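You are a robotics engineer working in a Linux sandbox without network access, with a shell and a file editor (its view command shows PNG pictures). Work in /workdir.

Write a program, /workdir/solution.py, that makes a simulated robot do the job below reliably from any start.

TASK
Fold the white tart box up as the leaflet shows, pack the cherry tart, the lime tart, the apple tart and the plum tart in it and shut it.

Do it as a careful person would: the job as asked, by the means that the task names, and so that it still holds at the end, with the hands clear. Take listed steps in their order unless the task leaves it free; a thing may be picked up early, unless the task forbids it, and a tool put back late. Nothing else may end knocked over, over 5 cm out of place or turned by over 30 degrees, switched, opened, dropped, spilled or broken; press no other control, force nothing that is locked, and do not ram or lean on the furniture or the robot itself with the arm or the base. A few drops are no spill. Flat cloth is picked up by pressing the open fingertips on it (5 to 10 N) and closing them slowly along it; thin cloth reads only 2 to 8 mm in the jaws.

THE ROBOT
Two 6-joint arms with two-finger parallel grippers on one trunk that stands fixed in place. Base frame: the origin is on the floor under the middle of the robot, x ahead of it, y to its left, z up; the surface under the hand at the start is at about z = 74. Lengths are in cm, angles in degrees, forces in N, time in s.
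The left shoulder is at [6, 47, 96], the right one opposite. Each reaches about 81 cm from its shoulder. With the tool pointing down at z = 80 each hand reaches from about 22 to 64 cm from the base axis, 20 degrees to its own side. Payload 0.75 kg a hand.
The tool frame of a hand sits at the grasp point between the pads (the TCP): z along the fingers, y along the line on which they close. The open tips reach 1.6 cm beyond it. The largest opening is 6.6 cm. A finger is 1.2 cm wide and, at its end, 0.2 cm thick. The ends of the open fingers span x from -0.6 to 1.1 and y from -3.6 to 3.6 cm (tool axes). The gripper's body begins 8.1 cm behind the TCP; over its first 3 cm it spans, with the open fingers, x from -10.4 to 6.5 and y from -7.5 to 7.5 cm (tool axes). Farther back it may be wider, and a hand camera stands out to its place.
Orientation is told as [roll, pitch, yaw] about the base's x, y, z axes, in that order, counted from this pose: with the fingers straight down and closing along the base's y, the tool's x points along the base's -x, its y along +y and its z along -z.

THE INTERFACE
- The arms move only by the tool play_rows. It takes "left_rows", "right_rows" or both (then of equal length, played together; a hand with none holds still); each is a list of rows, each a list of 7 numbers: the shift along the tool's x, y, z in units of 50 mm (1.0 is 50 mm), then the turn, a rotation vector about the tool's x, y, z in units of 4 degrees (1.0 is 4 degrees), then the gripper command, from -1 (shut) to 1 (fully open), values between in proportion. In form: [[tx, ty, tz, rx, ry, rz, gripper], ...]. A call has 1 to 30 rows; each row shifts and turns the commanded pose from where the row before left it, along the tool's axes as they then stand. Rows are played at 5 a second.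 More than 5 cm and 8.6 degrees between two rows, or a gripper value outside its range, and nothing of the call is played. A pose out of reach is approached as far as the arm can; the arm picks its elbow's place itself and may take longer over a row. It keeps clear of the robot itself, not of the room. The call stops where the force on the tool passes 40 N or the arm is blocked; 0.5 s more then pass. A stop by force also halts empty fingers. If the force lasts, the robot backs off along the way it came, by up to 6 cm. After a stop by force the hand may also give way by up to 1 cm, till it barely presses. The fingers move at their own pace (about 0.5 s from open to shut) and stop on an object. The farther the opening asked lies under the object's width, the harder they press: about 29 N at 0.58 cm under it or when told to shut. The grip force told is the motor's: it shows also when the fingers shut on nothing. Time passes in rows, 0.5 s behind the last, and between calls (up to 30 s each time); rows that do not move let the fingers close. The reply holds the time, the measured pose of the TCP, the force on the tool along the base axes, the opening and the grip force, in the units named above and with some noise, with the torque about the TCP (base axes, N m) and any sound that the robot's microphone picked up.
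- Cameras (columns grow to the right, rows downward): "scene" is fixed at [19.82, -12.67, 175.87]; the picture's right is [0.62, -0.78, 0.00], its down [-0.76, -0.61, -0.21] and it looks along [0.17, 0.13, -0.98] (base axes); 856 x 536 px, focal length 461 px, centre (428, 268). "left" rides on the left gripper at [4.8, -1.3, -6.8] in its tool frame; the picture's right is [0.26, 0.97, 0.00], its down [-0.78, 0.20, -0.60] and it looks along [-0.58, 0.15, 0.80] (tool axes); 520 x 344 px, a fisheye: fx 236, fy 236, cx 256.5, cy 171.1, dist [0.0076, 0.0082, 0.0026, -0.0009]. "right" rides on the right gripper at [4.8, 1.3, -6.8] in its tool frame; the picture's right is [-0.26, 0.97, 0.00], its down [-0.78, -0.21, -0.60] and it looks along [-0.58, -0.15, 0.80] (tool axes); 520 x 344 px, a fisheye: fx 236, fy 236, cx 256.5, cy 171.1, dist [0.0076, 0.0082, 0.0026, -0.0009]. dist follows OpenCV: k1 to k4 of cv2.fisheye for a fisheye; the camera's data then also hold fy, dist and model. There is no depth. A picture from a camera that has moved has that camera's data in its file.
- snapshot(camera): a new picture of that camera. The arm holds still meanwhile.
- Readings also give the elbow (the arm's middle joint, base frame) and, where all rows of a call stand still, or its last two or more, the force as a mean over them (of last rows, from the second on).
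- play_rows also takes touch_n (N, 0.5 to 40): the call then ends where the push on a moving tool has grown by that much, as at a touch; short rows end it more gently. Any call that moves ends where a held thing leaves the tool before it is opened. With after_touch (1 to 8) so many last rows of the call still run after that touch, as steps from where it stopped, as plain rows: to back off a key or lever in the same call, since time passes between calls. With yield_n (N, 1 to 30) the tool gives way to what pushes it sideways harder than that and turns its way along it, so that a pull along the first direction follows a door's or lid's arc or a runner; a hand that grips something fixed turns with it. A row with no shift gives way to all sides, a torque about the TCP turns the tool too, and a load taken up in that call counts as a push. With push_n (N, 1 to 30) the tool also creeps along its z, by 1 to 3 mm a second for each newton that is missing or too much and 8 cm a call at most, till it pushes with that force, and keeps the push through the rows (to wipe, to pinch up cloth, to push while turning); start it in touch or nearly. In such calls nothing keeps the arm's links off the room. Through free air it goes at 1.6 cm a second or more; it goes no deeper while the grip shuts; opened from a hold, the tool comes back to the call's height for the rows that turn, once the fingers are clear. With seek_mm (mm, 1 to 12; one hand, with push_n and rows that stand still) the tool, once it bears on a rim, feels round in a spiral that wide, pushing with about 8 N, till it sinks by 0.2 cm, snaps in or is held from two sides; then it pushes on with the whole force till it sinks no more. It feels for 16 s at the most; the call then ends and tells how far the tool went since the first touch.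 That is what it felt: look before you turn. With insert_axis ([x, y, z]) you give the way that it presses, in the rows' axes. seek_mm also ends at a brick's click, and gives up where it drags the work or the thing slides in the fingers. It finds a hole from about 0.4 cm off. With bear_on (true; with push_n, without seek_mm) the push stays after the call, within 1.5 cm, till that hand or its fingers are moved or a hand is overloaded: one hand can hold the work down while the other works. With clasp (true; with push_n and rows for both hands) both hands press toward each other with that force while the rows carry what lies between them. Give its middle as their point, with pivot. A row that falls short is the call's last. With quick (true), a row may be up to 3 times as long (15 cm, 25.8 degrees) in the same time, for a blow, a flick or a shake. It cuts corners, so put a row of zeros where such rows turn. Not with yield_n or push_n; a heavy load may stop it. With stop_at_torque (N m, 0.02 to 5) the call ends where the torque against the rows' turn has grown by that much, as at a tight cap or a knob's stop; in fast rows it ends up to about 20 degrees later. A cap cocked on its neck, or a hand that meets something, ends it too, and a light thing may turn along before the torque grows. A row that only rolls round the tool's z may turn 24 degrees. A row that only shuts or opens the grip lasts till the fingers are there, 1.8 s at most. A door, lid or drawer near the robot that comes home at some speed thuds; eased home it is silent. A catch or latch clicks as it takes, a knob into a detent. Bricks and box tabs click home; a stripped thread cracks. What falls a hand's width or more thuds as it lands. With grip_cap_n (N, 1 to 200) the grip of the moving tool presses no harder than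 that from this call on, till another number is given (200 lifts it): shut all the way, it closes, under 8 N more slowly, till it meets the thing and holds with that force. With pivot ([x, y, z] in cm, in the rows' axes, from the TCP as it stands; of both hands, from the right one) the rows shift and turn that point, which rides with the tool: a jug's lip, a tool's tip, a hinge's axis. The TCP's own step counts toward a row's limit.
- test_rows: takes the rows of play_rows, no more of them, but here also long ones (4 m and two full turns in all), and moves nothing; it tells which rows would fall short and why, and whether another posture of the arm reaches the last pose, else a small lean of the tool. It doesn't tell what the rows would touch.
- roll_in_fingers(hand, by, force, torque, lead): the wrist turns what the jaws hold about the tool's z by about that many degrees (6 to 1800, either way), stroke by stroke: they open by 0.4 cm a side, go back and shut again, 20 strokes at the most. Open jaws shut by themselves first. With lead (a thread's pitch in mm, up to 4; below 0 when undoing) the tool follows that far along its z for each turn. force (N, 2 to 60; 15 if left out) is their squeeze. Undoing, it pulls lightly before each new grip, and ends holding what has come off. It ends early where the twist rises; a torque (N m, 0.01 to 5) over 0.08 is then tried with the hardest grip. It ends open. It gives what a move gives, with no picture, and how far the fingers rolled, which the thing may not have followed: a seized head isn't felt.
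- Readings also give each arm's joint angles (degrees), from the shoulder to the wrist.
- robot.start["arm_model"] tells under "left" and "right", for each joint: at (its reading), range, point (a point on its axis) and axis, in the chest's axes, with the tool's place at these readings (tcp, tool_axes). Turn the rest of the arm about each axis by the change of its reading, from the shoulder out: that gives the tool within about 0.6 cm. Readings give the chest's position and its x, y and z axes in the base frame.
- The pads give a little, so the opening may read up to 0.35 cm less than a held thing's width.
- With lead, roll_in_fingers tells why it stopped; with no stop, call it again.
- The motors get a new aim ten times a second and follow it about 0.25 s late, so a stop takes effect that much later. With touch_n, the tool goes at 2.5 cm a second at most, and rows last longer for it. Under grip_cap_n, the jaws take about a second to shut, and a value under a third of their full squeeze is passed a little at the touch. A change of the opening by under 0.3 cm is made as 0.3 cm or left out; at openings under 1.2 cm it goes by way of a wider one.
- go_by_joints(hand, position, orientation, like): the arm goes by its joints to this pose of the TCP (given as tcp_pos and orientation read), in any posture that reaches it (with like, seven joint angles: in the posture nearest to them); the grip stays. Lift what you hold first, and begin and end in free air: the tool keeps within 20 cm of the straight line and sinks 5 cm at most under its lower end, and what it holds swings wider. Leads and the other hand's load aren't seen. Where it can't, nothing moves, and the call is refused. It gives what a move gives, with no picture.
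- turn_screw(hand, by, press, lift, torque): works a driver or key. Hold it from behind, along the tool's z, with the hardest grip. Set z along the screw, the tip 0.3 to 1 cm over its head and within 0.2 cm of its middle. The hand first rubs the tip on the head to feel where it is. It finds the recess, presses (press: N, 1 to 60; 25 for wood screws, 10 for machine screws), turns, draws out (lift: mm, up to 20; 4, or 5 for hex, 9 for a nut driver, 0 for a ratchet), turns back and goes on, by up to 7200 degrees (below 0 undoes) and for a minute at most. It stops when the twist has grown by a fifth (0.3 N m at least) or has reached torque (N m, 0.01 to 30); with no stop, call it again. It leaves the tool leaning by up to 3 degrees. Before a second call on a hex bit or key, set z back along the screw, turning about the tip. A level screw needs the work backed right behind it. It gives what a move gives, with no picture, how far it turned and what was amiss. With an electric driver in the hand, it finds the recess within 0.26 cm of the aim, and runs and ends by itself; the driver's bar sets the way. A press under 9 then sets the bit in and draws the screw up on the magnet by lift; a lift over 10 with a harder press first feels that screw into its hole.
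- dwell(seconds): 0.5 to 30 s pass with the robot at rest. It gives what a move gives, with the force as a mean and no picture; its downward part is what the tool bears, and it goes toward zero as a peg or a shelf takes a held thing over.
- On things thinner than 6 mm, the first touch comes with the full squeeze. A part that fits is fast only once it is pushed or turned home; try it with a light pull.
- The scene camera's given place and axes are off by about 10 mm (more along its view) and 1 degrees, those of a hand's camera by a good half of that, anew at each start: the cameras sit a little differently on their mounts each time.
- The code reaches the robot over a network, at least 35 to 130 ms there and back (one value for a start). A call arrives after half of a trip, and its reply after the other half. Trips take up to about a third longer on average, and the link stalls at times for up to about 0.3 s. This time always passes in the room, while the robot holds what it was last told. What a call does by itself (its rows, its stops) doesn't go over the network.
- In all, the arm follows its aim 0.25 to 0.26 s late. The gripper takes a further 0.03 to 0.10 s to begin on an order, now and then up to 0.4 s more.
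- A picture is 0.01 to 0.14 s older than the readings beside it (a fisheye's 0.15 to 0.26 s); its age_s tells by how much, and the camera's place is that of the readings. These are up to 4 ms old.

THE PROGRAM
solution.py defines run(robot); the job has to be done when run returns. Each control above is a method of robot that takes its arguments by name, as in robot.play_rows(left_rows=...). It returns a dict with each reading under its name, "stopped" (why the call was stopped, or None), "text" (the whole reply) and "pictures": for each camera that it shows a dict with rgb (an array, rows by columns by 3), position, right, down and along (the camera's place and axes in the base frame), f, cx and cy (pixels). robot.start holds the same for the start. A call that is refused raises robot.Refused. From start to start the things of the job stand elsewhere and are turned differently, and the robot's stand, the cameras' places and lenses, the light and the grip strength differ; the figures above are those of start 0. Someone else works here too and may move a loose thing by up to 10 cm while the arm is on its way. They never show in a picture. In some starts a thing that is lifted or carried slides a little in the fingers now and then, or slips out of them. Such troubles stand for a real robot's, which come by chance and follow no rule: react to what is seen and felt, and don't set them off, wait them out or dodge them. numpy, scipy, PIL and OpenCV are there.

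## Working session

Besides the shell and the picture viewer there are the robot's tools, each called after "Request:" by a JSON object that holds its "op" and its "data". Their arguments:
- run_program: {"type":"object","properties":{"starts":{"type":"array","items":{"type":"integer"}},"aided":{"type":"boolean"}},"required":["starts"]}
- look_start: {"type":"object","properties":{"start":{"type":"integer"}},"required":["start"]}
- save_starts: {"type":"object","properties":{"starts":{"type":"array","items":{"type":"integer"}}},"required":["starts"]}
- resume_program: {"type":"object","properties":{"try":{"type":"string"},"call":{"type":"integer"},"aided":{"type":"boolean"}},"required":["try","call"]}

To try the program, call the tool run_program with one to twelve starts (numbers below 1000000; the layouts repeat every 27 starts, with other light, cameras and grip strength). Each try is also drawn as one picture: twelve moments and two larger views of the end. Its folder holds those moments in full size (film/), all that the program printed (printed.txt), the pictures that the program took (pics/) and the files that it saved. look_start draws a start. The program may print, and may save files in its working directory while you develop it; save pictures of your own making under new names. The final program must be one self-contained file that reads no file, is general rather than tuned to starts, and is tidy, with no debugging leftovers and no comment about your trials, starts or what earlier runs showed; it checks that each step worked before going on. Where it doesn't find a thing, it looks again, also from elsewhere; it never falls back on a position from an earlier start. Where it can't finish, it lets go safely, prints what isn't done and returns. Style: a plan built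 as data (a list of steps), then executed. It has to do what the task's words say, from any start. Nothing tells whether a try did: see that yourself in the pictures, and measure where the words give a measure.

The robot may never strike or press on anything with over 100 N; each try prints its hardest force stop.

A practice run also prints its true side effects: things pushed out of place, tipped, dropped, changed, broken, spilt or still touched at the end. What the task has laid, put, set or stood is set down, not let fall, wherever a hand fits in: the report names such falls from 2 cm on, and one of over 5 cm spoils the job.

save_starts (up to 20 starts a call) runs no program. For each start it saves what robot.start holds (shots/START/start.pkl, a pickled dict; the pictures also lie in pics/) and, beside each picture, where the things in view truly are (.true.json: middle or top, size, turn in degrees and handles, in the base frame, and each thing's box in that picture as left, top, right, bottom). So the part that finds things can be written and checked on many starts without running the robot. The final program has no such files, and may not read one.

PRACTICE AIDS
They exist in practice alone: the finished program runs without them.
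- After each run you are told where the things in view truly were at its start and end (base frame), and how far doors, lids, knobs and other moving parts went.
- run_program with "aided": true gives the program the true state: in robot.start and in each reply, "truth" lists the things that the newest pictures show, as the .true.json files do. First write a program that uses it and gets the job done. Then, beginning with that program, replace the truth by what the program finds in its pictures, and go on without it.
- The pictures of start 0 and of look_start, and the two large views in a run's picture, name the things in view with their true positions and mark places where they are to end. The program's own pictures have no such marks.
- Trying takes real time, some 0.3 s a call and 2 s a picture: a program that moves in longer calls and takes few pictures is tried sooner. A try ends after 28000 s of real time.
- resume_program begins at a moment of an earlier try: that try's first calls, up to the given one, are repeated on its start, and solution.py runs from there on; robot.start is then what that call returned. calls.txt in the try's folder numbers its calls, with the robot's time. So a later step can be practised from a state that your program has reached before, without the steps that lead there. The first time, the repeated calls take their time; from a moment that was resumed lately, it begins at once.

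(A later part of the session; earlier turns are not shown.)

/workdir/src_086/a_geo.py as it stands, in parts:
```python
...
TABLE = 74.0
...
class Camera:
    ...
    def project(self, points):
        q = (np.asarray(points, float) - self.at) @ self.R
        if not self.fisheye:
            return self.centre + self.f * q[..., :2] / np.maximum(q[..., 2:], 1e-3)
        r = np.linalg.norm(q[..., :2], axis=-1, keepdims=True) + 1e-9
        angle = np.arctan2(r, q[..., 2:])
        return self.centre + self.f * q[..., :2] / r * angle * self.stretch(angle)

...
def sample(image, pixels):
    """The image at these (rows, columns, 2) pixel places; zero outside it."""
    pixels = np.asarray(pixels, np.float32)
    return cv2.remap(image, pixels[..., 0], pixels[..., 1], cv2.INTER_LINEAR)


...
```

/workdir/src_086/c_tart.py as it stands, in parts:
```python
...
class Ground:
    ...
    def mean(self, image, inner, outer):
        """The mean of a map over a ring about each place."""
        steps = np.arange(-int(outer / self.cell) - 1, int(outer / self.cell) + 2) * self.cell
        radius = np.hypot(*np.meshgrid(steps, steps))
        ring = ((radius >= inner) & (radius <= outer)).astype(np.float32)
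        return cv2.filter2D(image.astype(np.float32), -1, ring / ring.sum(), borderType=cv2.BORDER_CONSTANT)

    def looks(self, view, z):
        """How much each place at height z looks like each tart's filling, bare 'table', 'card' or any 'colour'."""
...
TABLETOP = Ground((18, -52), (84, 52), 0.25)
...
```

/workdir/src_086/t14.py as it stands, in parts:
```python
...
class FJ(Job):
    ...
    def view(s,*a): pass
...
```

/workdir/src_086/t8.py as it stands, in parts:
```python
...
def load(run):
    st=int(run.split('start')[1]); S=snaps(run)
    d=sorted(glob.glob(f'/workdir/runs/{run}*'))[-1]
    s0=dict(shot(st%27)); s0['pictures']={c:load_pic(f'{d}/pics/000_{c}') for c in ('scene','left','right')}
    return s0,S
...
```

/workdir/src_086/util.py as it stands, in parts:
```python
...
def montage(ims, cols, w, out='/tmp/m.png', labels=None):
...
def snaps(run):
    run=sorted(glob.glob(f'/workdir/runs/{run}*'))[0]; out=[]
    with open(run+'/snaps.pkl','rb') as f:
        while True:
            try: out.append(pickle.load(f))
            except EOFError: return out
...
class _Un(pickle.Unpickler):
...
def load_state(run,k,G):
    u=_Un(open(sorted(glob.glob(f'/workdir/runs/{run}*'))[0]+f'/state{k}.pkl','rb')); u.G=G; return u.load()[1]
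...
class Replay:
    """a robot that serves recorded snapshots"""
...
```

```bash
cd /workdir/runs; ls | tail -50 | tr '\n' ' '; echo; for d in 086_start* 070_start* 069_start*; do echo -n "$d: $(grep -h EDGE $d/log.txt | tr '\n' ' ') "; done; echo; grep -v "^\[" 086_start1127/log.txt | cut -c1-220 | head -70
```

```text
069_start11 069_start13 069_start15 069_start18 069_start20 069_start22 069_start23 069_start25 069_start3 069_start5 069_start9 070_start1080 070_start1081 070_start1082 070_start1084 070_start1086 070_start1087 070_start1088 070_start1092 070_start1094 070_start1096 070_start1097 070_start1105 071_start1082 072_start1084 073_start22 074_start1082 075_start1084 076_start22 077_start1082 078_start1084 079_start1082 080_start1084 081_start1082 082_start1082 083_start1082 084_start1082 085_start1082 086_start1110 086_start1112 086_start1116 086_start1117 086_start1118 086_start1120 086_start1122 086_start1125 086_start1126 086_start1127 086_start1128 086_start1129 
086_start1110:    EDGE 21.5  086_start1112:    EDGE 31.0  086_start1116:    EDGE 28.5  086_start1117:    EDGE 26.0  086_start1118:    EDGE 31.0  086_start1120:    EDGE 27.0  086_start1122:    EDGE 31.25  086_start1125:    EDGE 26.0  086_start1126:    EDGE 21.5  086_start1127:    EDGE 36.25  086_start1128:    EDGE 31.0  086_start1129:    EDGE 30.5  070_start1080:    EDGE 26.25  070_start1081:    EDGE 31.5  070_start1082:    EDGE 30.5  070_start1084:    EDGE 21.099999999999998  070_start1086:    EDGE 31.25  070_start1087:    EDGE 31.0  070_start1088:    EDGE 25.5  070_start1092:    EDGE 26.5  070_start1094:    EDGE 31.0  070_start1096:    EDGE 31.0  070_start1097:    EDGE 30.5  070_start1105:    EDGE 25.75  069_start10:    EDGE 26.0  069_start11:    EDGE 31.0  069_start13:    EDGE 28.75  069_start15: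    EDGE 31.0  069_start18:    EDGE 26.25  069_start20:    EDGE 30.599999999999998  069_start22:    EDGE 30.5  069_start23:    EDGE 30.0  069_start25:    EDGE 26.0  069_start3:    EDGE 21.5  069_start5:    EDGE 31.0  069_start9:    EDGE 27.75  
STEP 0 after call 0 t=0 find_box []
   [1] scene TRUTH ([49.4, 2.0, 74.1], 11.0, 0) {}
   [2] left TRUTH ([49.4, 2.0, 74.1], 11.0, 0) {}
   [3] right TRUTH ([49.4, 2.0, 74.1], 11.0, 0) {}
   [7] left TRUTH ([49.4, 2.0, 74.1], 11.0, 0) {}
   [8] right TRUTH ([49.4, 2.0, 74.1], 11.0, 0) {}
   [10] left TRUTH ([49.4, 2.0, 74.1], 11.0, 0) {}
   [11] right TRUTH ([49.4, 2.0, 74.1], 11.0, 0) {}
   [13] left TRUTH ([49.4, 2.0, 74.1], 11.0, 0) {}
   [14] right TRUTH ([49.4, 2.0, 74.1], 11.0, 0) {}
   [16] left TRUTH ([49.4, 2.0, 74.1], 11.0, 0) {}
   [17] right TRUTH ([49.4, 2.0, 74.1], 11.0, 0) {}
   GAINS [1.   1.07 1.14] [1.   1.03 1.03] [1.   1.01 1.04]
   CAL [50.2   2.17 10.36] 0.85 [-1.5  0.4 -0.4  5.2 -2.3 -1.5 -0.2 -0.4 -0.1 -0.3  0.1  0.  -0.6 -0.3 -1.5] [-0.4 -0.1 -0.2  0.1 -0.4  1.1  0.3  0.2 -0.1 -0.1  0.3  0.2  0.  -0.1  1.1]
STEP 1 after call 17 t=14 scout []
   [19] scene TRUTH ([49.4, 2.0, 74.1], 11.0, 0) {}
   [20] left TRUTH ([49.4, 2.0, 74.1], 11.0, 0) {}
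   [21] right TRUTH ([49.4, 2.0, 74.1], 11.0, 0) {}
   [23] scene TRUTH ([49.4, 2.0, 74.1], 11.0, 0) {}
   [24] left TRUTH ([49.4, 2.0, 74.1], 11.0, 0) {}
   [25] right TRUTH ([49.4, 2.0, 74.1], 11.0, 0) {}
   [27] scene TRUTH ([49.4, 2.0, 74.1], 11.0, 0) {}
   [28] left TRUTH ([49.4, 2.0, 74.1], 11.0, 0) {}
   [29] right TRUTH ([49.4, 2.0, 74.1], 11.0, 0) {}
   EDGE 36.25
   TARTS {'cherry': array([43.5 , 28.25]), 'lime': array([ 43.5, -32.5]), 'apple': array([54.5, 28.5]), 'plum': array([ 63.75, -37.25])} {'cherry': 6.3, 'lime': 5.5, 'apple': 7.0, 'plum': 5.7}
STEP 2 after call 29 t=28 make_room []
   ASIDE lime [ 42.75 -36.5 ] 0.7
   [32] right TRUTH ([49.4, 2.0, 74.1], 11.0, 0) {}
   TART lime right lean 0 looks 25 40 merit 0.83 [ 43.5 -32.5] [ 43.48 -32.71] -> [ 42.75 -36.5 ]
   [34] right TRUTH ([49.4, 2.0, 74.1], 11.0, 0) {}
   [44] right TRUTH ([49.4, 2.0, 74.1], 11.0, 0) {}
   SET lime [ 42.75 -36.5 ] [ 42.83 -36.41]
STEP 3 after call 44 t=50 crease_panel ['side-', 80, 147, 1, 6, 3.5]
   [47] left TRUTH ([49.9, 3.2, 74.2], 0.0, 0) {}
   [48] right TRUTH ([49.9, 3.2, 74.2], 0.0, 0) {}
   SEE [50.69  3.38 -0.05] {} 0.85
   [51] left TRUTH ([49.9, 3.2, 74.2], 0.0, 0) {}
   [53] left TRUTH ([49.9, 3.2, 74.2], 0.0, 0) {}
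   [54] right TRUTH ([49.9, 3.2, 74.2], 0.0, 0) {}
   SEE [50.67  3.41  0.02] {} 0.86
   stroke -1 -18 32 0 0.3
   LEVEL -4.0 -0.1
   BITE 0.77 of 0.65
   [68] right TRUTH ([49.7, 3.2, 74.2], 0.0, 0) {}
   [71] left TRUTH ([50.0, 3.2, 74.2], 0.0, 0) {}
   [73] left TRUTH ([50.0, 3.2, 74.2], 0.0, 0) {}
   [74] right TRUTH ([50.0, 3.2, 74.2], 0.0, 0) {}
   SEE [50.75  3.35  0.04] {} 0.86
   stroke -1 -18 32 0 0.3
   LEVEL -2.8 0.31
   BITE 0.41 of 0.65
   [85] right TRUTH ([49.9, 3.3, 74.1], 0.0, 0) {'side-': 39.0}
   [88] left TRUTH ([50.1, 3.3, 74.2], 0.0, 0) {'side-': 13.8}
   [90] left TRUTH ([50.1, 3.3, 74.2], 0.0, 0) {'side-': 13.8}
   [91] right TRUTH ([50.1, 3.3, 74.2], 0.0, 0) {'side-': 13.8}
   SEE [50.81  3.5   0.09] {'side-': 13.6} 0.82
   stroke -1 -18 32 0 0.3
   LEVEL -1.2 -0.07
   BITE 0.37 of 0.76
   [97] right TRUTH ([50.1, 3.3, 74.1], 0.0, 0) {'side-': 51.5}
   [100] left TRUTH ([50.2, 3.3, 74.2], 0.0, 0) {'side-': 21.1}
   [102] left TRUTH ([50.2, 3.3, 74.2], 0.0, 0) {'side-': 21.1}
   [103] right TRUTH ([50.2, 3.3, 74.2], 0.0, 0) {'side-': 21.1}
   SEE [50.98  3.49  0.1 ] {'side-': 20.8} 0.82
   stroke -1 -18 32 0 0.2
   LEVEL -1.2 -0.06
   BITE 0.27 of 0.8
   [111] right TRUTH ([50.2, 3.4, 74.1], 1.0, 0) {'side-': 60.1}
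   [114] left TRUTH ([50.5, 3.4, 74.2], 1.0, 0) {'side-': 26.8}
```

```bash
cd /workdir/src; cat > t51.py <<'E'
import sys
from util import *
import i_plan as P
from i_plan import *
import i_plan, g_pack, d_job
G={}
for m in ('a_geo','b_arm','c_see','c_tart','d_job','e_ops','f_roll','g_pack','h_lid','i_plan'): G.update(vars(sys.modules[m]))
def rebuild(run):
    job=load_state(run,1,G); S=snaps(run)
    folder=sorted(glob.glob(f'/workdir/runs/{run}*'))[0]
    u=util_un(open(folder+'/state1.pkl','rb')); n1=u.load()[0]
    u=util_un(open(folder+'/state2.pkl','rb')); n2=u.load()[0]
    S=[s for s in S if n1<s[0]<=n2]
    Replay(job,S)
    views=[job.view(c) for n,c,r in list(S)]
    return job,views,S
def util_un(f):
    import util
    u=util._Un(f); u.G=G; return u
if __name__=='__main__':
    ims=[]
    job,views,S=rebuild(sys.argv[1])
    bare=np.zeros(TABLETOP.places.shape[:2],bool)
    for v in views:
        px=v.project(np.dstack([TABLETOP.places,np.full(TABLETOP.places.shape[:2],TABLE)]))
        top=sample(v.rgb.astype(np.float32),px)
        b=TABLETOP.mean(TABLETOP.looks(v,0)['table'],0,0.8)>0.6
        if v.fisheye: bare|=b
        ims+=[np.uint8(np.clip(top,0,255))[::-1,::-1],np.uint8(np.dstack([b]*3)*255)[::-1,::-1]]
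    ims.append(np.uint8(np.dstack([bare]*3)*255)[::-1,::-1])
    montage(ims,4,416)
E
python t51.py 086_start1127
```

```text
(1664, 1320)
```

View /tmp/m.png

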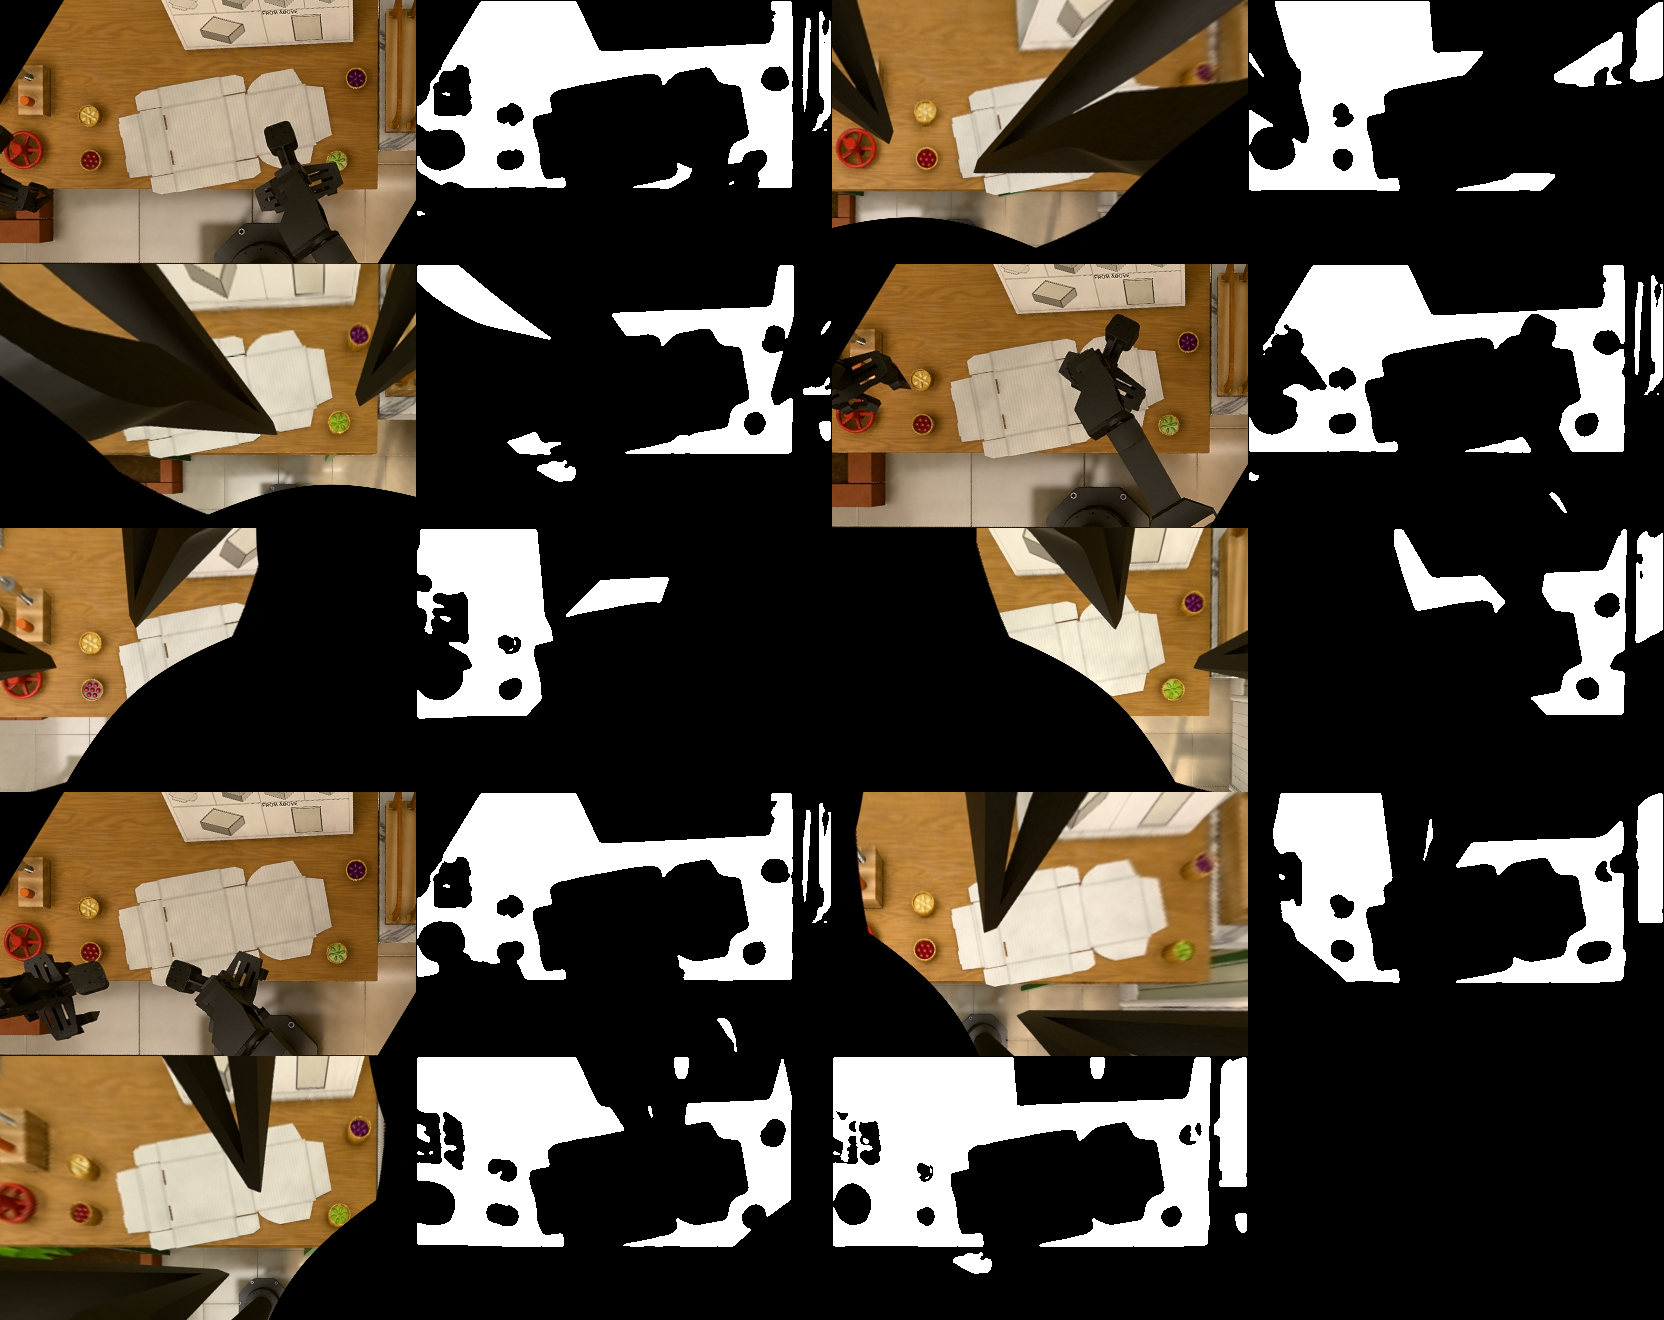

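```bash
cd /workdir/runs; grep -v "^\[" 086_start1127/log.txt | grep -v TRUTH | cut -c1-200 | sed -n 12,200p; head -3 069_start20/log.txt; for d in 086_start* 070_start* 069_start*; do n=${d##*start}; echo "$((n%27)) $d: $(grep -h EDGE $d/log.txt | tr '\n' ' ') $(grep -h CAL $d/log.txt | cut -c1-34)"; done | sort -n
```

```text
   SEE [50.69  3.38 -0.05] {} 0.85
   SEE [50.67  3.41  0.02] {} 0.86
   stroke -1 -18 32 0 0.3
   LEVEL -4.0 -0.1
   BITE 0.77 of 0.65
   SEE [50.75  3.35  0.04] {} 0.86
   stroke -1 -18 32 0 0.3
   LEVEL -2.8 0.31
   BITE 0.41 of 0.65
   SEE [50.81  3.5   0.09] {'side-': 13.6} 0.82
   stroke -1 -18 32 0 0.3
   LEVEL -1.2 -0.07
   BITE 0.37 of 0.76
   SEE [50.98  3.49  0.1 ] {'side-': 20.8} 0.82
   stroke -1 -18 32 0 0.2
   LEVEL -1.2 -0.06
   BITE 0.27 of 0.8
   SEE [51.19  3.58  0.45] {'side-': 26.5} 0.84
   stroke -1 -18 32 0 0.0
   LEVEL -1.2 0.01
   BITE 0.29 of 0.8
   SEE [51.43  3.58  0.89] {'side-': 31.3} 0.87
   stroke -1 -18 32 0 -0.3
   LEVEL -1.2 -0.16
   BITE 0.27 of 0.8
   SEE [52.31  3.51  0.73] {'side-': 61.0, 'back ear-': -16.0} 0.9
   stroke -1 -18 32 0 -13.9
   LEVEL -1.2 -0.05
   BITE -0.07 of 0.8
   !!EASE 149 left [-1.3  5. ] [ -31.09   84.05   18.83  -32.     94.53 -124.6 ]
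   !!EASE 151 left [-2.1  0. ] [ -30.92   86.15   14.95  -32.04   96.12 -125.4 ]
   !! ['left hand out of reach, approached as far as the arm can: row 5 (row 5: joint 2 at its end (1 is at the shoulder); short by 0.5 cm and 1.0 degrees)']
   RETRY a pose is out of reach
   !!EASE 152 left [-0.9 13. ] [ -29.78   79.5     6.25  -30.26  108.29 -130.91]
   !!EASE 156 left [-0.9  0. ] [ -30.15   79.42    6.34  -28.91  107.75 -123.13]
   SEE [52.49  4.86 -5.38] {'side-': 61.0, 'back ear-': -16.0} 0.45
   SEE [ 54.43   4.95 -10.24] {'side-': 72.0, 'back ear-': -15.9} 0.93
   SEE [50.76  3.56 -1.83] {'side-': 71.7, 'back ear-': -15.9} 0.83
   SEE [50.75  3.52 -1.76] {'side-': 71.8, 'back ear-': -1.3} 0.94
   stroke -1 -18 32 0 -14.4
   LEVEL -1.2 -0.04
   BITE 0.1 of 0.8
   !!EASE 176 left [-0.8  5. ] [ -31.5    82.37   21.87  -31.32   94.43 -122.16]
   !!EASE 178 left [-1.4  0. ] [ -31.34   84.19   18.56  -31.34   95.78 -122.79]
   !! ['left hand out of reach, approached as far as the arm can: row 6 (row 6: joint 2 at its end (1 is at the shoulder); short by 0.5 cm and 1.0 degrees)']
   RETRY a pose is out of reach
   !!EASE 179 left [-0.9 14. ] [ -30.03   79.96    5.59  -30.51  109.82 -129.39]
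   !!EASE 184 left [-0.1  0. ] [ -34.08   71.75   20.05  -24.    100.32 -130.9 ]
   SEE [54.55  5.28 -9.97] {'side-': 77.8, 'back ear-': -2.7} 0.83
   SEE [50.79  3.46 -1.8 ] {'side-': 76.7, 'back ear-': -1.6} 0.83
   SEE [50.74  3.42 -1.74] {'side-': 76.1} 0.94
   stroke -1 -9 32 0 -16.6
   LEVEL -1.2 -0.22
   BITE -0.12 of 0.8
   !!EASE 205 left [-3.8  5. ] [ -33.94   91.35    2.08  -25.62  107.98 -128.14]
   !! ['left hand out of reach, approached as far as the arm can: row 6 (row 6: joint 2 at its end (1 is at the shoulder); short by 0.5 cm and 5.0 degrees)']
   RETRY a pose is out of reach
   !!EASE 206 left [-2.2  5. ] [ -33.88   86.46    3.21  -20.47  105.72 -126.8 ]
   !! ['left hand out of reach, approached as far as the arm can: row 5 (row 5: joint 2 at its end (1 is at the shoulder); short by 1.1 cm and 0.0 degrees)']
   !!EASE 207 left [-2.6  4. ] [ -33.9    87.78    2.08  -20.34  107.36 -127.38]
   !! ['left hand out of reach, approached as far as the arm can: row 5 (row 5: joint 2 at its end (1 is at the shoulder); short by 1.1 cm and 1.0 degrees)']
   !!EASE 208 left [-2.7  4. ] [ -31.7    88.      2.08  -19.25  108.51 -127.23]
   !! ['left hand out of reach, approached as far as the arm can: row 5 (row 5: joint 2 at its end (1 is at the shoulder); short by 0.8 cm and 1.0 degrees)']
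   !!EASE 212 left [-0.6  0. ] [ -31.79   79.81   13.23  -18.98  106.16 -126.92]
   SEE [53.55  5.06 -7.83] {'side-': 77.7, 'back ear-': -2.3} 0.93
   SEE [50.69  3.54 -0.88] {'side-': 77.1, 'back ear-': -1.8} 0.9
   SEE [50.64  3.53 -0.78] {'side-': 76.9} 0.94
   stroke -1 -18 32 0 -15.3
   LEVEL -1.2 -0.01
   BITE 0.08 of 0.8
   !!EASE 232 left [-0.6  5. ] [ -31.44   81.83   22.76  -31.59   93.66 -122.73]
   !!EASE 234 left [-1.2  5. ] [ -31.26   83.69   19.42  -31.6    95.02 -123.36]
   !! ['left hand out of reach, approached as far as the arm can: row 6 (row 6: joint 2 at its end (1 is at the shoulder); short by 0.6 cm and 1.0 degrees)']
   RETRY a pose is out of reach
   !!EASE 235 left [-1. 13.] [ -30.01   81.78    2.08  -31.35  111.23 -131.43]
   !!EASE 240 left [-0.3  0. ] [ -34.2    73.01   17.68  -24.57  101.19 -132.72]
   SEE [54.57  5.54 -9.09] {'side-': 78.0} 0.83
   SEE [50.78  3.43 -1.33] {'side-': 76.9} 0.9
   SEE [50.72  3.46 -1.27] {'side-': 77.4} 0.94
   stroke -1 -9 32 0 -16.6
   LEVEL -1.2 -0.1
   BITE -0.04 of 0.8
   !!EASE 260 left [-3.8  5. ] [ -33.88   91.33    2.08  -25.77  107.82 -128.54]
   !! ['left hand out of reach, approached as far as the arm can: row 6 (row 6: joint 2 at its end (1 is at the shoulder); short by 0.6 cm and 6.0 degrees)']
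   RETRY a pose is out of reach
   !!EASE 261 left [-1.8  6. ] [ -34.06   85.27    3.63  -20.55  106.22 -127.52]
   !! ['left hand out of reach, approached as far as the arm can: row 6 (row 6: joint 2 at its end (1 is at the shoulder); short by 1.0 cm and 0.0 degrees)']
   !!EASE 262 left [-2.5  4. ] [ -32.49   87.65    2.08  -19.46  107.99 -127.65]
   !! ['left hand out of reach, approached as far as the arm can: row 4 (row 4: joint 2 at its end (1 is at the shoulder); short by 1.1 cm and 0.0 degrees)']
   !!EASE 263 left [-2.5  4. ] [ -31.85   87.41    2.08  -19.35  108.2  -127.72]
   !! ['left hand out of reach, approached as far as the arm can: row 4 (row 4: joint 2 at its end (1 is at the shoulder); short by 1.1 cm and 0.0 degrees)']
   !!EASE 267 left [-0.5  1. ] [ -32.05   78.78   15.11  -18.94  104.45 -127.16]
   SEE [53.66  5.18 -7.38] {'side-': 77.8, 'back ear-': -2.4} 0.94
   SEE [50.52  3.53 -0.62] {'side-': 77.6, 'back ear-': -2.2} 0.9
   SEE [50.46  3.49 -0.51] {'side-': 77.4} 0.94
   stroke -1 -18 32 0 -12.5
   LEVEL -1.2 -0.11
   BITE 0.0 of 0.8
   !!EASE 287 left [-0.3  5. ] [ -31.55   81.02   24.41  -31.69   92.76 -122.61]
   !!EASE 289 left [-0.9  5. ] [ -31.37   82.76   21.3   -31.67   94.01 -123.18]
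   !! ['left hand out of reach, approached as far as the arm can: row 4 (row 4: joint 2 at its end (1 is at the shoulder); short by 0.5 cm and 1.0 degrees)']
FAILED a pose is out of reach
   !!EASE 290 left [-1.1  6. ] [ -30.     83.23   13.24  -29.99  100.96 -125.45]
   !! ['left hand out of reach, approached as far as the arm can: row 6 (row 6: joint 2 at its end (1 is at the shoulder); short by 0.9 cm and 0.0 degrees)']
   !!EASE 291 left [-2.6  6. ] [ -28.82   87.93    2.98  -29.68  106.95 -127.9 ]
   !! ['left hand out of reach, approached as far as the arm can: row 6 (row 6: joint 2 at its end (1 is at the shoulder); short by 0.9 cm and 0.0 degrees)']
   !!EASE 292 left [-2.9  5. ] [ -26.61   88.61    2.08  -28.52  108.55 -128.36]
   !! ['left hand out of reach, approached as far as the arm can: row 4 (row 4: joint 2 at its end (1 is at the shoulder); short by 0.8 cm and 0.0 degrees)']
STEP 0 after call 0 t=0 find_box []
[3] t=4 l want [-16.16  12.27  12.6 ] off [-0.16  0.15  0.03] r [0.2 0.  0.1] F [ 0. -0.  2.] T [0.05 0.07 0.07] w 6.61 gf 0.0
[3] t=4 r want [-21.59 -17.23  12.6 ] off [ 0.06  0.11 -0.06] r [-0.1  0.2  0. ] F [ 4.  4. -2.] T [-0.04  0.11 -0.08] w 6.61 gf 0.0
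0 070_start1080:    EDGE 26.25     CAL [47.76 12.1   3.94] 0.84 [-
1 070_start1081:    EDGE 31.5     CAL [ 46.45  -4.07 -13.6 ] 0.8 
2 070_start1082:    EDGE 30.5     CAL [ 48.06   6.91 -30.68] 0.76
3 069_start3:    EDGE 21.5     CAL [ 41.81   5.9  -13.78] 0.88
3 086_start1110:    EDGE 21.5     CAL [ 41.84   5.75 -13.91] 0.9 
4 070_start1084:    EDGE 21.099999999999998     CAL [ 43.01  -0.82 -21.01] 0.78
5 069_start5:    EDGE 31.0     CAL [49.74  1.91 -9.25] 0.91 [-
5 086_start1112:    EDGE 31.0     CAL [49.72  2.1  -9.31] 0.9 [-0
6 070_start1086:    EDGE 31.25     CAL [47.16  1.82 17.75] 0.83 [-
7 070_start1087:    EDGE 31.0     CAL [49.37  1.55 -8.68] 0.9 [-0
8 070_start1088:    EDGE 25.5     CAL [50.37  0.9  -4.31] 0.83 [-
9 069_start9:    EDGE 27.75     CAL [ 42.73   8.9  -27.58] 0.78
9 086_start1116:    EDGE 28.5     CAL [ 42.62   8.86 -27.6 ] 0.81
10 069_start10:    EDGE 26.0     CAL [39.44 -1.9  25.91] 0.78 [ 
10 086_start1117:    EDGE 26.0     CAL [39.28 -2.05 25.81] 0.76 [ 
11 069_start11:    EDGE 31.0     CAL [47.18 -0.79 14.02] 0.89 [ 
11 086_start1118:    EDGE 31.0     CAL [47.38 -0.8  13.69] 0.84 [ 
12 070_start1092:    EDGE 26.5     CAL [ 45.13   2.98 -28.42] 0.82
13 069_start13:    EDGE 28.75     CAL [ 39.04   5.06 -14.49] 0.72
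13 086_start1120:    EDGE 27.0     CAL [ 39.17   4.9  -14.44] 0.72
14 070_start1094:    EDGE 31.0     CAL [47.94  9.21  3.96] 0.88 [ 
15 069_start15:    EDGE 31.0     CAL [ 49.85  -4.06 185.17] 0.89
15 086_start1122:    EDGE 31.25     CAL [ 49.92  -3.92 185.18] 0.86
16 070_start1096:    EDGE 31.0     CAL [48.78  0.33 10.34] 0.84 [ 
17 070_start1097:    EDGE 30.5     CAL [ 43.89  -0.09 -25.05] 0.64
18 069_start18:    EDGE 26.25     CAL [44.88  2.75 16.57] 0.84 [ 
18 086_start1125:    EDGE 26.0     CAL [44.71  2.71 16.52] 0.89 [ 
19 086_start1126:    EDGE 21.5     CAL [46.32  0.88 -0.97] 0.89 [ 
20 069_start20:    EDGE 30.599999999999998     CAL [50.13  2.19 10.35] 0.84 [-
20 086_start1127:    EDGE 36.25     CAL [50.2   2.17 10.36] 0.85 [-
21 086_start1128:    EDGE 31.0     CAL [ 46.72   4.13 -29.4 ] 0.71
22 069_start22:    EDGE 30.5     CAL [45.85  5.67 -9.95] 0.82 [ 
22 086_start1129:    EDGE 30.5     CAL [45.74  5.55 -9.94] 0.83 [ 
23 069_start23:    EDGE 30.0     CAL [47.51 -0.4  15.22] 0.83 [-
25 069_start25:    EDGE 26.0     CAL [42.11 -7.53 32.09] 0.79 [ 
25 070_start1105:    EDGE 25.75     CAL [42.13 -7.66 32.15] 0.8 [ 0
```

```bash
cd /workdir/src; cat e_ops.py; grep -n "bench" *.py | grep -v "^[tx][0-9]"
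```

```text
from d_job import *  # dev


# ---------------------------------------------------------------- folding a panel that lies on the table

PINCH_FROM = 30
PRESS, HARD = 17, 20    # N
GAP = 0.5    # between the outer finger and the panel as the hand comes down
LENGTH = {'side': 5.15, 'wing': 4.43, 'flap': 4.2, 'inner': 5.0}


class Crease:
    """Poses of a hand whose jaws close across a crease, with the inner finger on the panel that stays down."""

    def __init__(self, box, name, station, finger, lean=0):
        _, at, way, _ = PANELS[name]
        self.out = box.R @ [*way, 0]
        self.axis = np.cross(self.out, Z)
        self.origin = box.point(*np.where(way, at, station))
        self.level = tool(sin(lean) * self.axis - cos(lean) * Z, -finger * self.out)
        self.finger = finger

    def pose(self, inside, z, tilt, width, press=0.0, inward=0.0, command=None, share=0.0, rows=1):
        """The inner fingertip is `inside` the crease at height z, and the outer one is raised by `tilt` degrees."""
        R = rot(self.axis, tilt) @ self.level
        tip = fingertip(self.level, self.finger, width)
        point = self.origin - inside * self.out + z * Z
        across = np.array([0, -self.finger * width * share, 0])
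        return Pose(point + R @ across, R, tip + across, width if command is None else command,
                    -press * Z - inward * self.out, rows)


def seat(job, side, crease, inside, height):
    """Press the inner fingertip on the card; round a flat panel, tip the hand till the outer one bears on the table."""
    arm = job.arms[side]
    for _ in range(3):
        job.arms.go({side: [crease.pose(inside, height + 3, -1, WIDE)]})
        job.arms.settle(side, crease.pose(inside, CARD + 0.5, -1, WIDE, rows=2), within=0.2)
        for level in (-1.2, *np.arange(-1.9, -4.1, -0.3)):
            job.arms.go({side: [crease.pose(inside, CARD, level, WIDE, PRESS, share=0.12, rows=3)]}, rest=1)
            on_outer = 0.5 + 100 * arm.torque @ crease.axis / (WIDE * max(arm.force[2], 10))
            if on_outer > 0.3 or height > 0.6:
                break
        log('   LEVEL', round(level, 1), round(on_outer, 2))  # log
        if level < -1.2 or on_outer < 0.3:
            break
        crease.origin += 0.3 * crease.out    # the outer finger has come down on the panel
    return level - 0.3


def stroke(job, side, crease, length, angle, wanted, tilt):
    """Fold a panel from where it rests toward the angle wanted.

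    The inner finger pins the box down. The outer one takes the panel's edge along as the hand tips over,
    and, once the panel stands high enough not to slip off, draws it in.
    """
    span, height = length * cos(angle) + CARD / 2 * sin(angle), length * sin(angle)
    inside = min(WIDE - GAP - span, length + 0.2)
    flat = height < 0.6
    under = min(1.1 if flat else 0.8, inside - 0.3)    # so that the inner finger cannot slide into the crease
    pinch = angle > PINCH_FROM and wanted > 130

    def width(tilt):
        return inside * cos(tilt) + np.sqrt(max(length ** 2 - (height + inside * sin(tilt)) ** 2, 0))

    def at(tilt, width, press, command=None, rows=1):
        return crease.pose(inside, CARD, tilt, width, press, 3.5 if flat else 2, command, rows=rows)

    while not pinch and tilt > 5 and tilt + asin((height + inside * sin(tilt)) / length) > wanted:
        tilt -= 1
    level = seat(job, side, crease, inside, height)
    biting = crease.pose(inside, CARD, level, inside + span, PRESS, command=inside + span - under, share=0.12, rows=5)
    job.arms.go({side: [biting]}, rest=1, grip_cap_n=9 if pinch else 12)
    log('   BITE', round(job.arms[side].opening - inside - span + under, 2), 'of', round(under, 2))  # log
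    tilts = tilt * np.array([0.12, 0.3, 0.6, 1])
    job.arms.go({side: [at(t, width(t), PRESS, width(t) - under, 3 if flat else 1) for t in tilts]})
    job.view(OTHER[side])  # log
    closed = width(tilt)
    if pinch:
        folded = min(wanted, 90 + tilt + asin(inside * cos(tilt) / length))
        closed = min((inside * sin(folded) + CARD) / sin(folded - tilt), closed - under)
        press, rows = (HARD, 10) if folded > 135 else (10, 2)
        way = [at(tilt, w, force) for w, force in np.linspace((width(tilt) - under, 10), (closed, press), 6)]
        job.arms.go({side: way + [at(tilt, closed, press, closed - 0.4, rows)]}, grip_cap_n=30)
        job.view(OTHER[side])  # log
    way = [crease.pose(inside, CARD, tilt, w, 5) for w in np.linspace(closed, WIDE, int((WIDE - closed) / 0.6) + 3)]
    job.arms.go({side: way + [crease.pose(inside, 3, tilt * 0.7, WIDE), crease.pose(inside, 8, tilt * 0.3, WIDE)]})


def crease_panel(job, name, rest, peak, end, station, shift):
    """Fold a panel up from the table, stroke by stroke and as far as `peak`, until it stays at the angle `rest`.

    end: the end of the box whose hand does it; station: where along the crease; shift: see Job.bench.
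    """
    side, length, bench = job.hand(end), LENGTH[name.strip('+-')], job.bench(shift, whole=name.endswith('-'))
    walls = [other for other in standing(job.box) if name not in carried_by(other)]
    ears = [other for other in CREASES if PANELS[other][0] == name and 'ear' in other]

    def merit(finger, lean=0, tilt=40, insides=(1, 4)):
        crease = Crease(job.box, name, station, finger, lean)
        least = 1.5
        for pose in [crease.pose(insides[0], CARD, -3, WIDE), crease.pose(insides[0], CARD, tilt, 5),
                     crease.pose(insides[0], CARD, tilt, WIDE), crease.pose(insides[1], CARD, tilt, 1.5)]:
            middles, radii = hand_spheres(pose.p, pose.R, pose.width)
            room = (job.box.distance(middles, walls) - radii).min() + 0.7
            least = min(least, ease(side, pose.p, pose.R), room)
        facing_box = np.sign(crease.level[:, 0] @ (crease.origin - job.box.point(0, -5)))
        return least + min(least, 0) * 3 + 0.3 * facing_box - abs(lean) / 20 + tilt / 12

    def inspect():
        job.park(OTHER[side])
        crease, views, angle = Crease(job.box, name, station, finger), [], job.box.fold[name]
        outside, far_inside, over = (crease.pose(inside, 10.5, 0, WIDE) for inside in (-2, 15, 9))
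        for pose in (outside if ease(side, outside.p, outside.R) > 0.3 else far_inside, over):
            job.travel(**{side: pose})
            views.append(job.view(side))
        bent_ears = [sweep(ear, -40, 9, 8) for ear in ears if angle > PINCH_FROM]
        job.look(views + [job.view(OTHER[side])], [sweep(name, 0, int(min(angle + 65, 108)), 3)] + bent_ears)
        return job.box.fold[name]

    drag_box(job, bench)
    finger = max((1, -1), key=merit)
    angle = inspect()
    for _ in range(14):
        if angle > rest:
            return
        if not job.box.near(bench, 2.2):
            drag_box(job, bench)
            angle = inspect()
        inside = min(WIDE - GAP - length * cos(angle), length)
        choices = [(lean, tilt) for lean in (-18, -9, 0, 9, 18) for tilt in (32, 36, 40, 44)]
        lean, tilt = max(choices, key=lambda choice: merit(finger, *choice, (inside, inside))
                         - abs(choice[0]) / 15 * (angle < 10))
        log('   stroke', finger, lean, tilt, 0, round(merit(finger, lean, tilt, (inside, inside)) - tilt / 12, 1))  # log
        stroke(job, side, Crease(job.box, name, station, finger, lean), length, angle, peak, tilt)
        peak += 3 * (angle > PINCH_FROM + 25)
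        angle = inspect()
    if angle <= rest:
        raise Failed(f'the {name} would not fold')


# ---------------------------------------------------------------- moving and holding the box

def drag_box(job, bench, slack=1):
    """Slide the box under the fingertips of both hands to this place."""
    press, friction = 8, 0.45
    spots = {1: (7.85, WALL) if job.box.fold['front'] > 80 else (11, CARD), -1: (-19, CARD)}
    for more in (0, 0, 0.5, 1):
        box = job.box
        if box.near(bench, slack + more):
            return

        def pressing(end, share, above, down=0.0, along=0.0):
            u, (v, z) = np.clip(42 - box.x, -3, 0), spots[end]
            moved = box.toward(bench, 1.07 * share)
            way = moved.R.T @ unit(bench.point(u, v) - box.point(u, v))
            return Stance(moved, -90 * end).at(u, v, z + above, 3, push=along * way - down * Z, rows=2)

        job.travel(**{job.hand(end): pressing(end, 0, 2.5) for end in spots})
        job.arms.go({job.hand(end): [pressing(end, 0, 0.3), pressing(end, 0, 0, press)]
                     + [pressing(end, share, 0, press, friction * press) for share in np.linspace(0, 1, 6)]
                     + [pressing(end, 1, 0, press, friction * press), pressing(end, 1, 0, press),
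                        pressing(end, 1, 0.5), pressing(end, 1, 11 - spots[end][1])] for end in spots}, rest=2)
        job.box = box.toward(bench, 1)
        job.look([job.view(side) for side in SIGN])
    if not job.box.near(bench, slack + 1.2):
        raise Failed('the box would not slide into reach')


def hold(job, end, v=5.0, lean=25, press=13):
    """Pin the box's floor down with the hand from that end."""
    stance, side = Stance(job.box, 0, -90 * end, lean), job.hand(end)

    def at(z, down=0.0):
        return stance.at(0, v * end, z, 1, (0, end, 0), -down * Z, rows=2)

    job.travel(**{side: at(2)})
    job.arms.go({side: [at(CARD + 0.3), at(CARD, press)]})


def ear_name(end, sign):
    return f"{'front' if end > 0 else 'back'} ear{'+' if sign > 0 else '-'}"


def fold_ear(job, end, sign):
    """Sweep an ear round with one fingertip, low down, and pinch it onto its side wall so that it stays in."""
    name, side, mirror = ear_name(end, sign), job.hand(end), np.array([sign, end, 1])
    wall = 8.15 + 5 * cos(job.box.fold['side' + name[-1]])

    def finger(u, v, z, lean, width=WIDE, push=(0, 0, 0), **more):
        skew = np.clip(8 * (u - 11), 0, 25) * (sign < 0)    # keeps the hand off the robot's body
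        stance = Stance(job.box, 90 * end, -(90 + skew) * end, lean)
        return stance.at(*mirror * [u, v, z], width, (-sign, 0, 0), mirror * push, **more)

    bent = max(-job.box.fold[name], 0)
    start = wall + 2.4 + 5.9 * sin(bent), 7.8 + 4.5 * cos(bent)
    sweeping = [finger(*start, 1.4, 40, 0.6), finger(8.2, 12.3, 1.4, 40, 1.5), finger(5.3, 11.0, 1.9, 40),
                finger(4.2, 9.3, 2.3, 33), finger(4.0, 7.2, 2.3, 25, 6, -Y), finger(4.6, 5.0, 2.2, 20, 5.2, -Y)]
    pinching = [finger(5.5, 3.9, 2.0, 18, 4.1), finger(6.4, 3.4, 1.8, 18, 3), finger(7.2, 3.2, 1.8, 18, 2),
                finger(7.8, 3.2, 1.8, 18, 1.2), finger(7.8, 3.2, 1.8, 18, 1.2, command=0.3, rows=3)]
    leaving = [finger(6.4, 3.2, 1.8, 18, 2.1, rows=2), finger(4.8, 3.6, 2.2, 18, 3.6, rows=2),
               finger(3.6, 5, 2.8, 18, 4.7, rows=2), finger(1.8, 6, 3.3, 18, 6.4, rows=3),
               finger(1.8, 6, 3.3, 18, 6.4), finger(2.2, 6.5, 5, 18), finger(2.5, 7, 10, 10)]
    job.travel(**{side: finger(*start, 8, 40, 0.6)})
    job.arms.go({side: sweeping}, step=1.5)
    job.view(job.hand(-end))  # log
    job.arms.go({side: pinching}, grip_cap_n=16)
    job.view(job.hand(-end))  # log
    job.arms.go({side: leaving}, step=2, rest=2)


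def fold_ears(job, end):
    """Turn in both ears at one end of the box."""
    names = {sign: ear_name(end, sign) for sign in (1, -1)}

    def sticking_out():
        return [sign for sign, name in names.items() if job.box.fold[name] < (60 if end > 0 else 82)]

    def turned_in():
        job.survey([sweep(name, -48, 116, 4) for name in names.values()])
        return not sticking_out()

    for _ in until(turned_in, 5, 'the ears would not stay in'):
        drag_box(job, job.bench(nearest=41))
        job.park(job.hand(end))
        hold(job, -end)
        for sign in sticking_out():
            fold_ear(job, end, sign)
d_job.py:58:    def bench(self, shift=2.0, whole=False, nearest=39.5):
e_ops.py:93:    end: the end of the box whose hand does it; station: where along the crease; shift: see Job.bench.
e_ops.py:95:    side, length, bench = job.hand(end), LENGTH[name.strip('+-')], job.bench(shift, whole=name.endswith('-'))
e_ops.py:121:    drag_box(job, bench)
e_ops.py:127:        if not job.box.near(bench, 2.2):
e_ops.py:128:            drag_box(job, bench)
e_ops.py:144:def drag_box(job, bench, slack=1):
e_ops.py:150:        if box.near(bench, slack + more):
e_ops.py:155:            moved = box.toward(bench, 1.07 * share)
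e_ops.py:156:            way = moved.R.T @ unit(bench.point(u, v) - box.point(u, v))
e_ops.py:164:        job.box = box.toward(bench, 1)
e_ops.py:166:    if not job.box.near(bench, slack + 1.2):
e_ops.py:224:        drag_box(job, job.bench(nearest=41))
f_roll.py:122:            drag_box(job, job.bench(nearest=41))
g_pack.py:222:    """How far each place on the table is from the box, on its way from bench to bench."""
g_pack.py:223:    stops = [job.box] if standing(job.box) else [job.box, job.bench(3.5, whole=True), job.bench(4.2)]
g_pack.py:224:    stops = [start.toward(end, share) for start, end in zip(stops, stops[1:] + [job.bench()])
g_pack.py:264:        drag_box(job, job.bench(), slack=2)
h_lid.py:165:            drag_box(job, job.bench(2.8))
```

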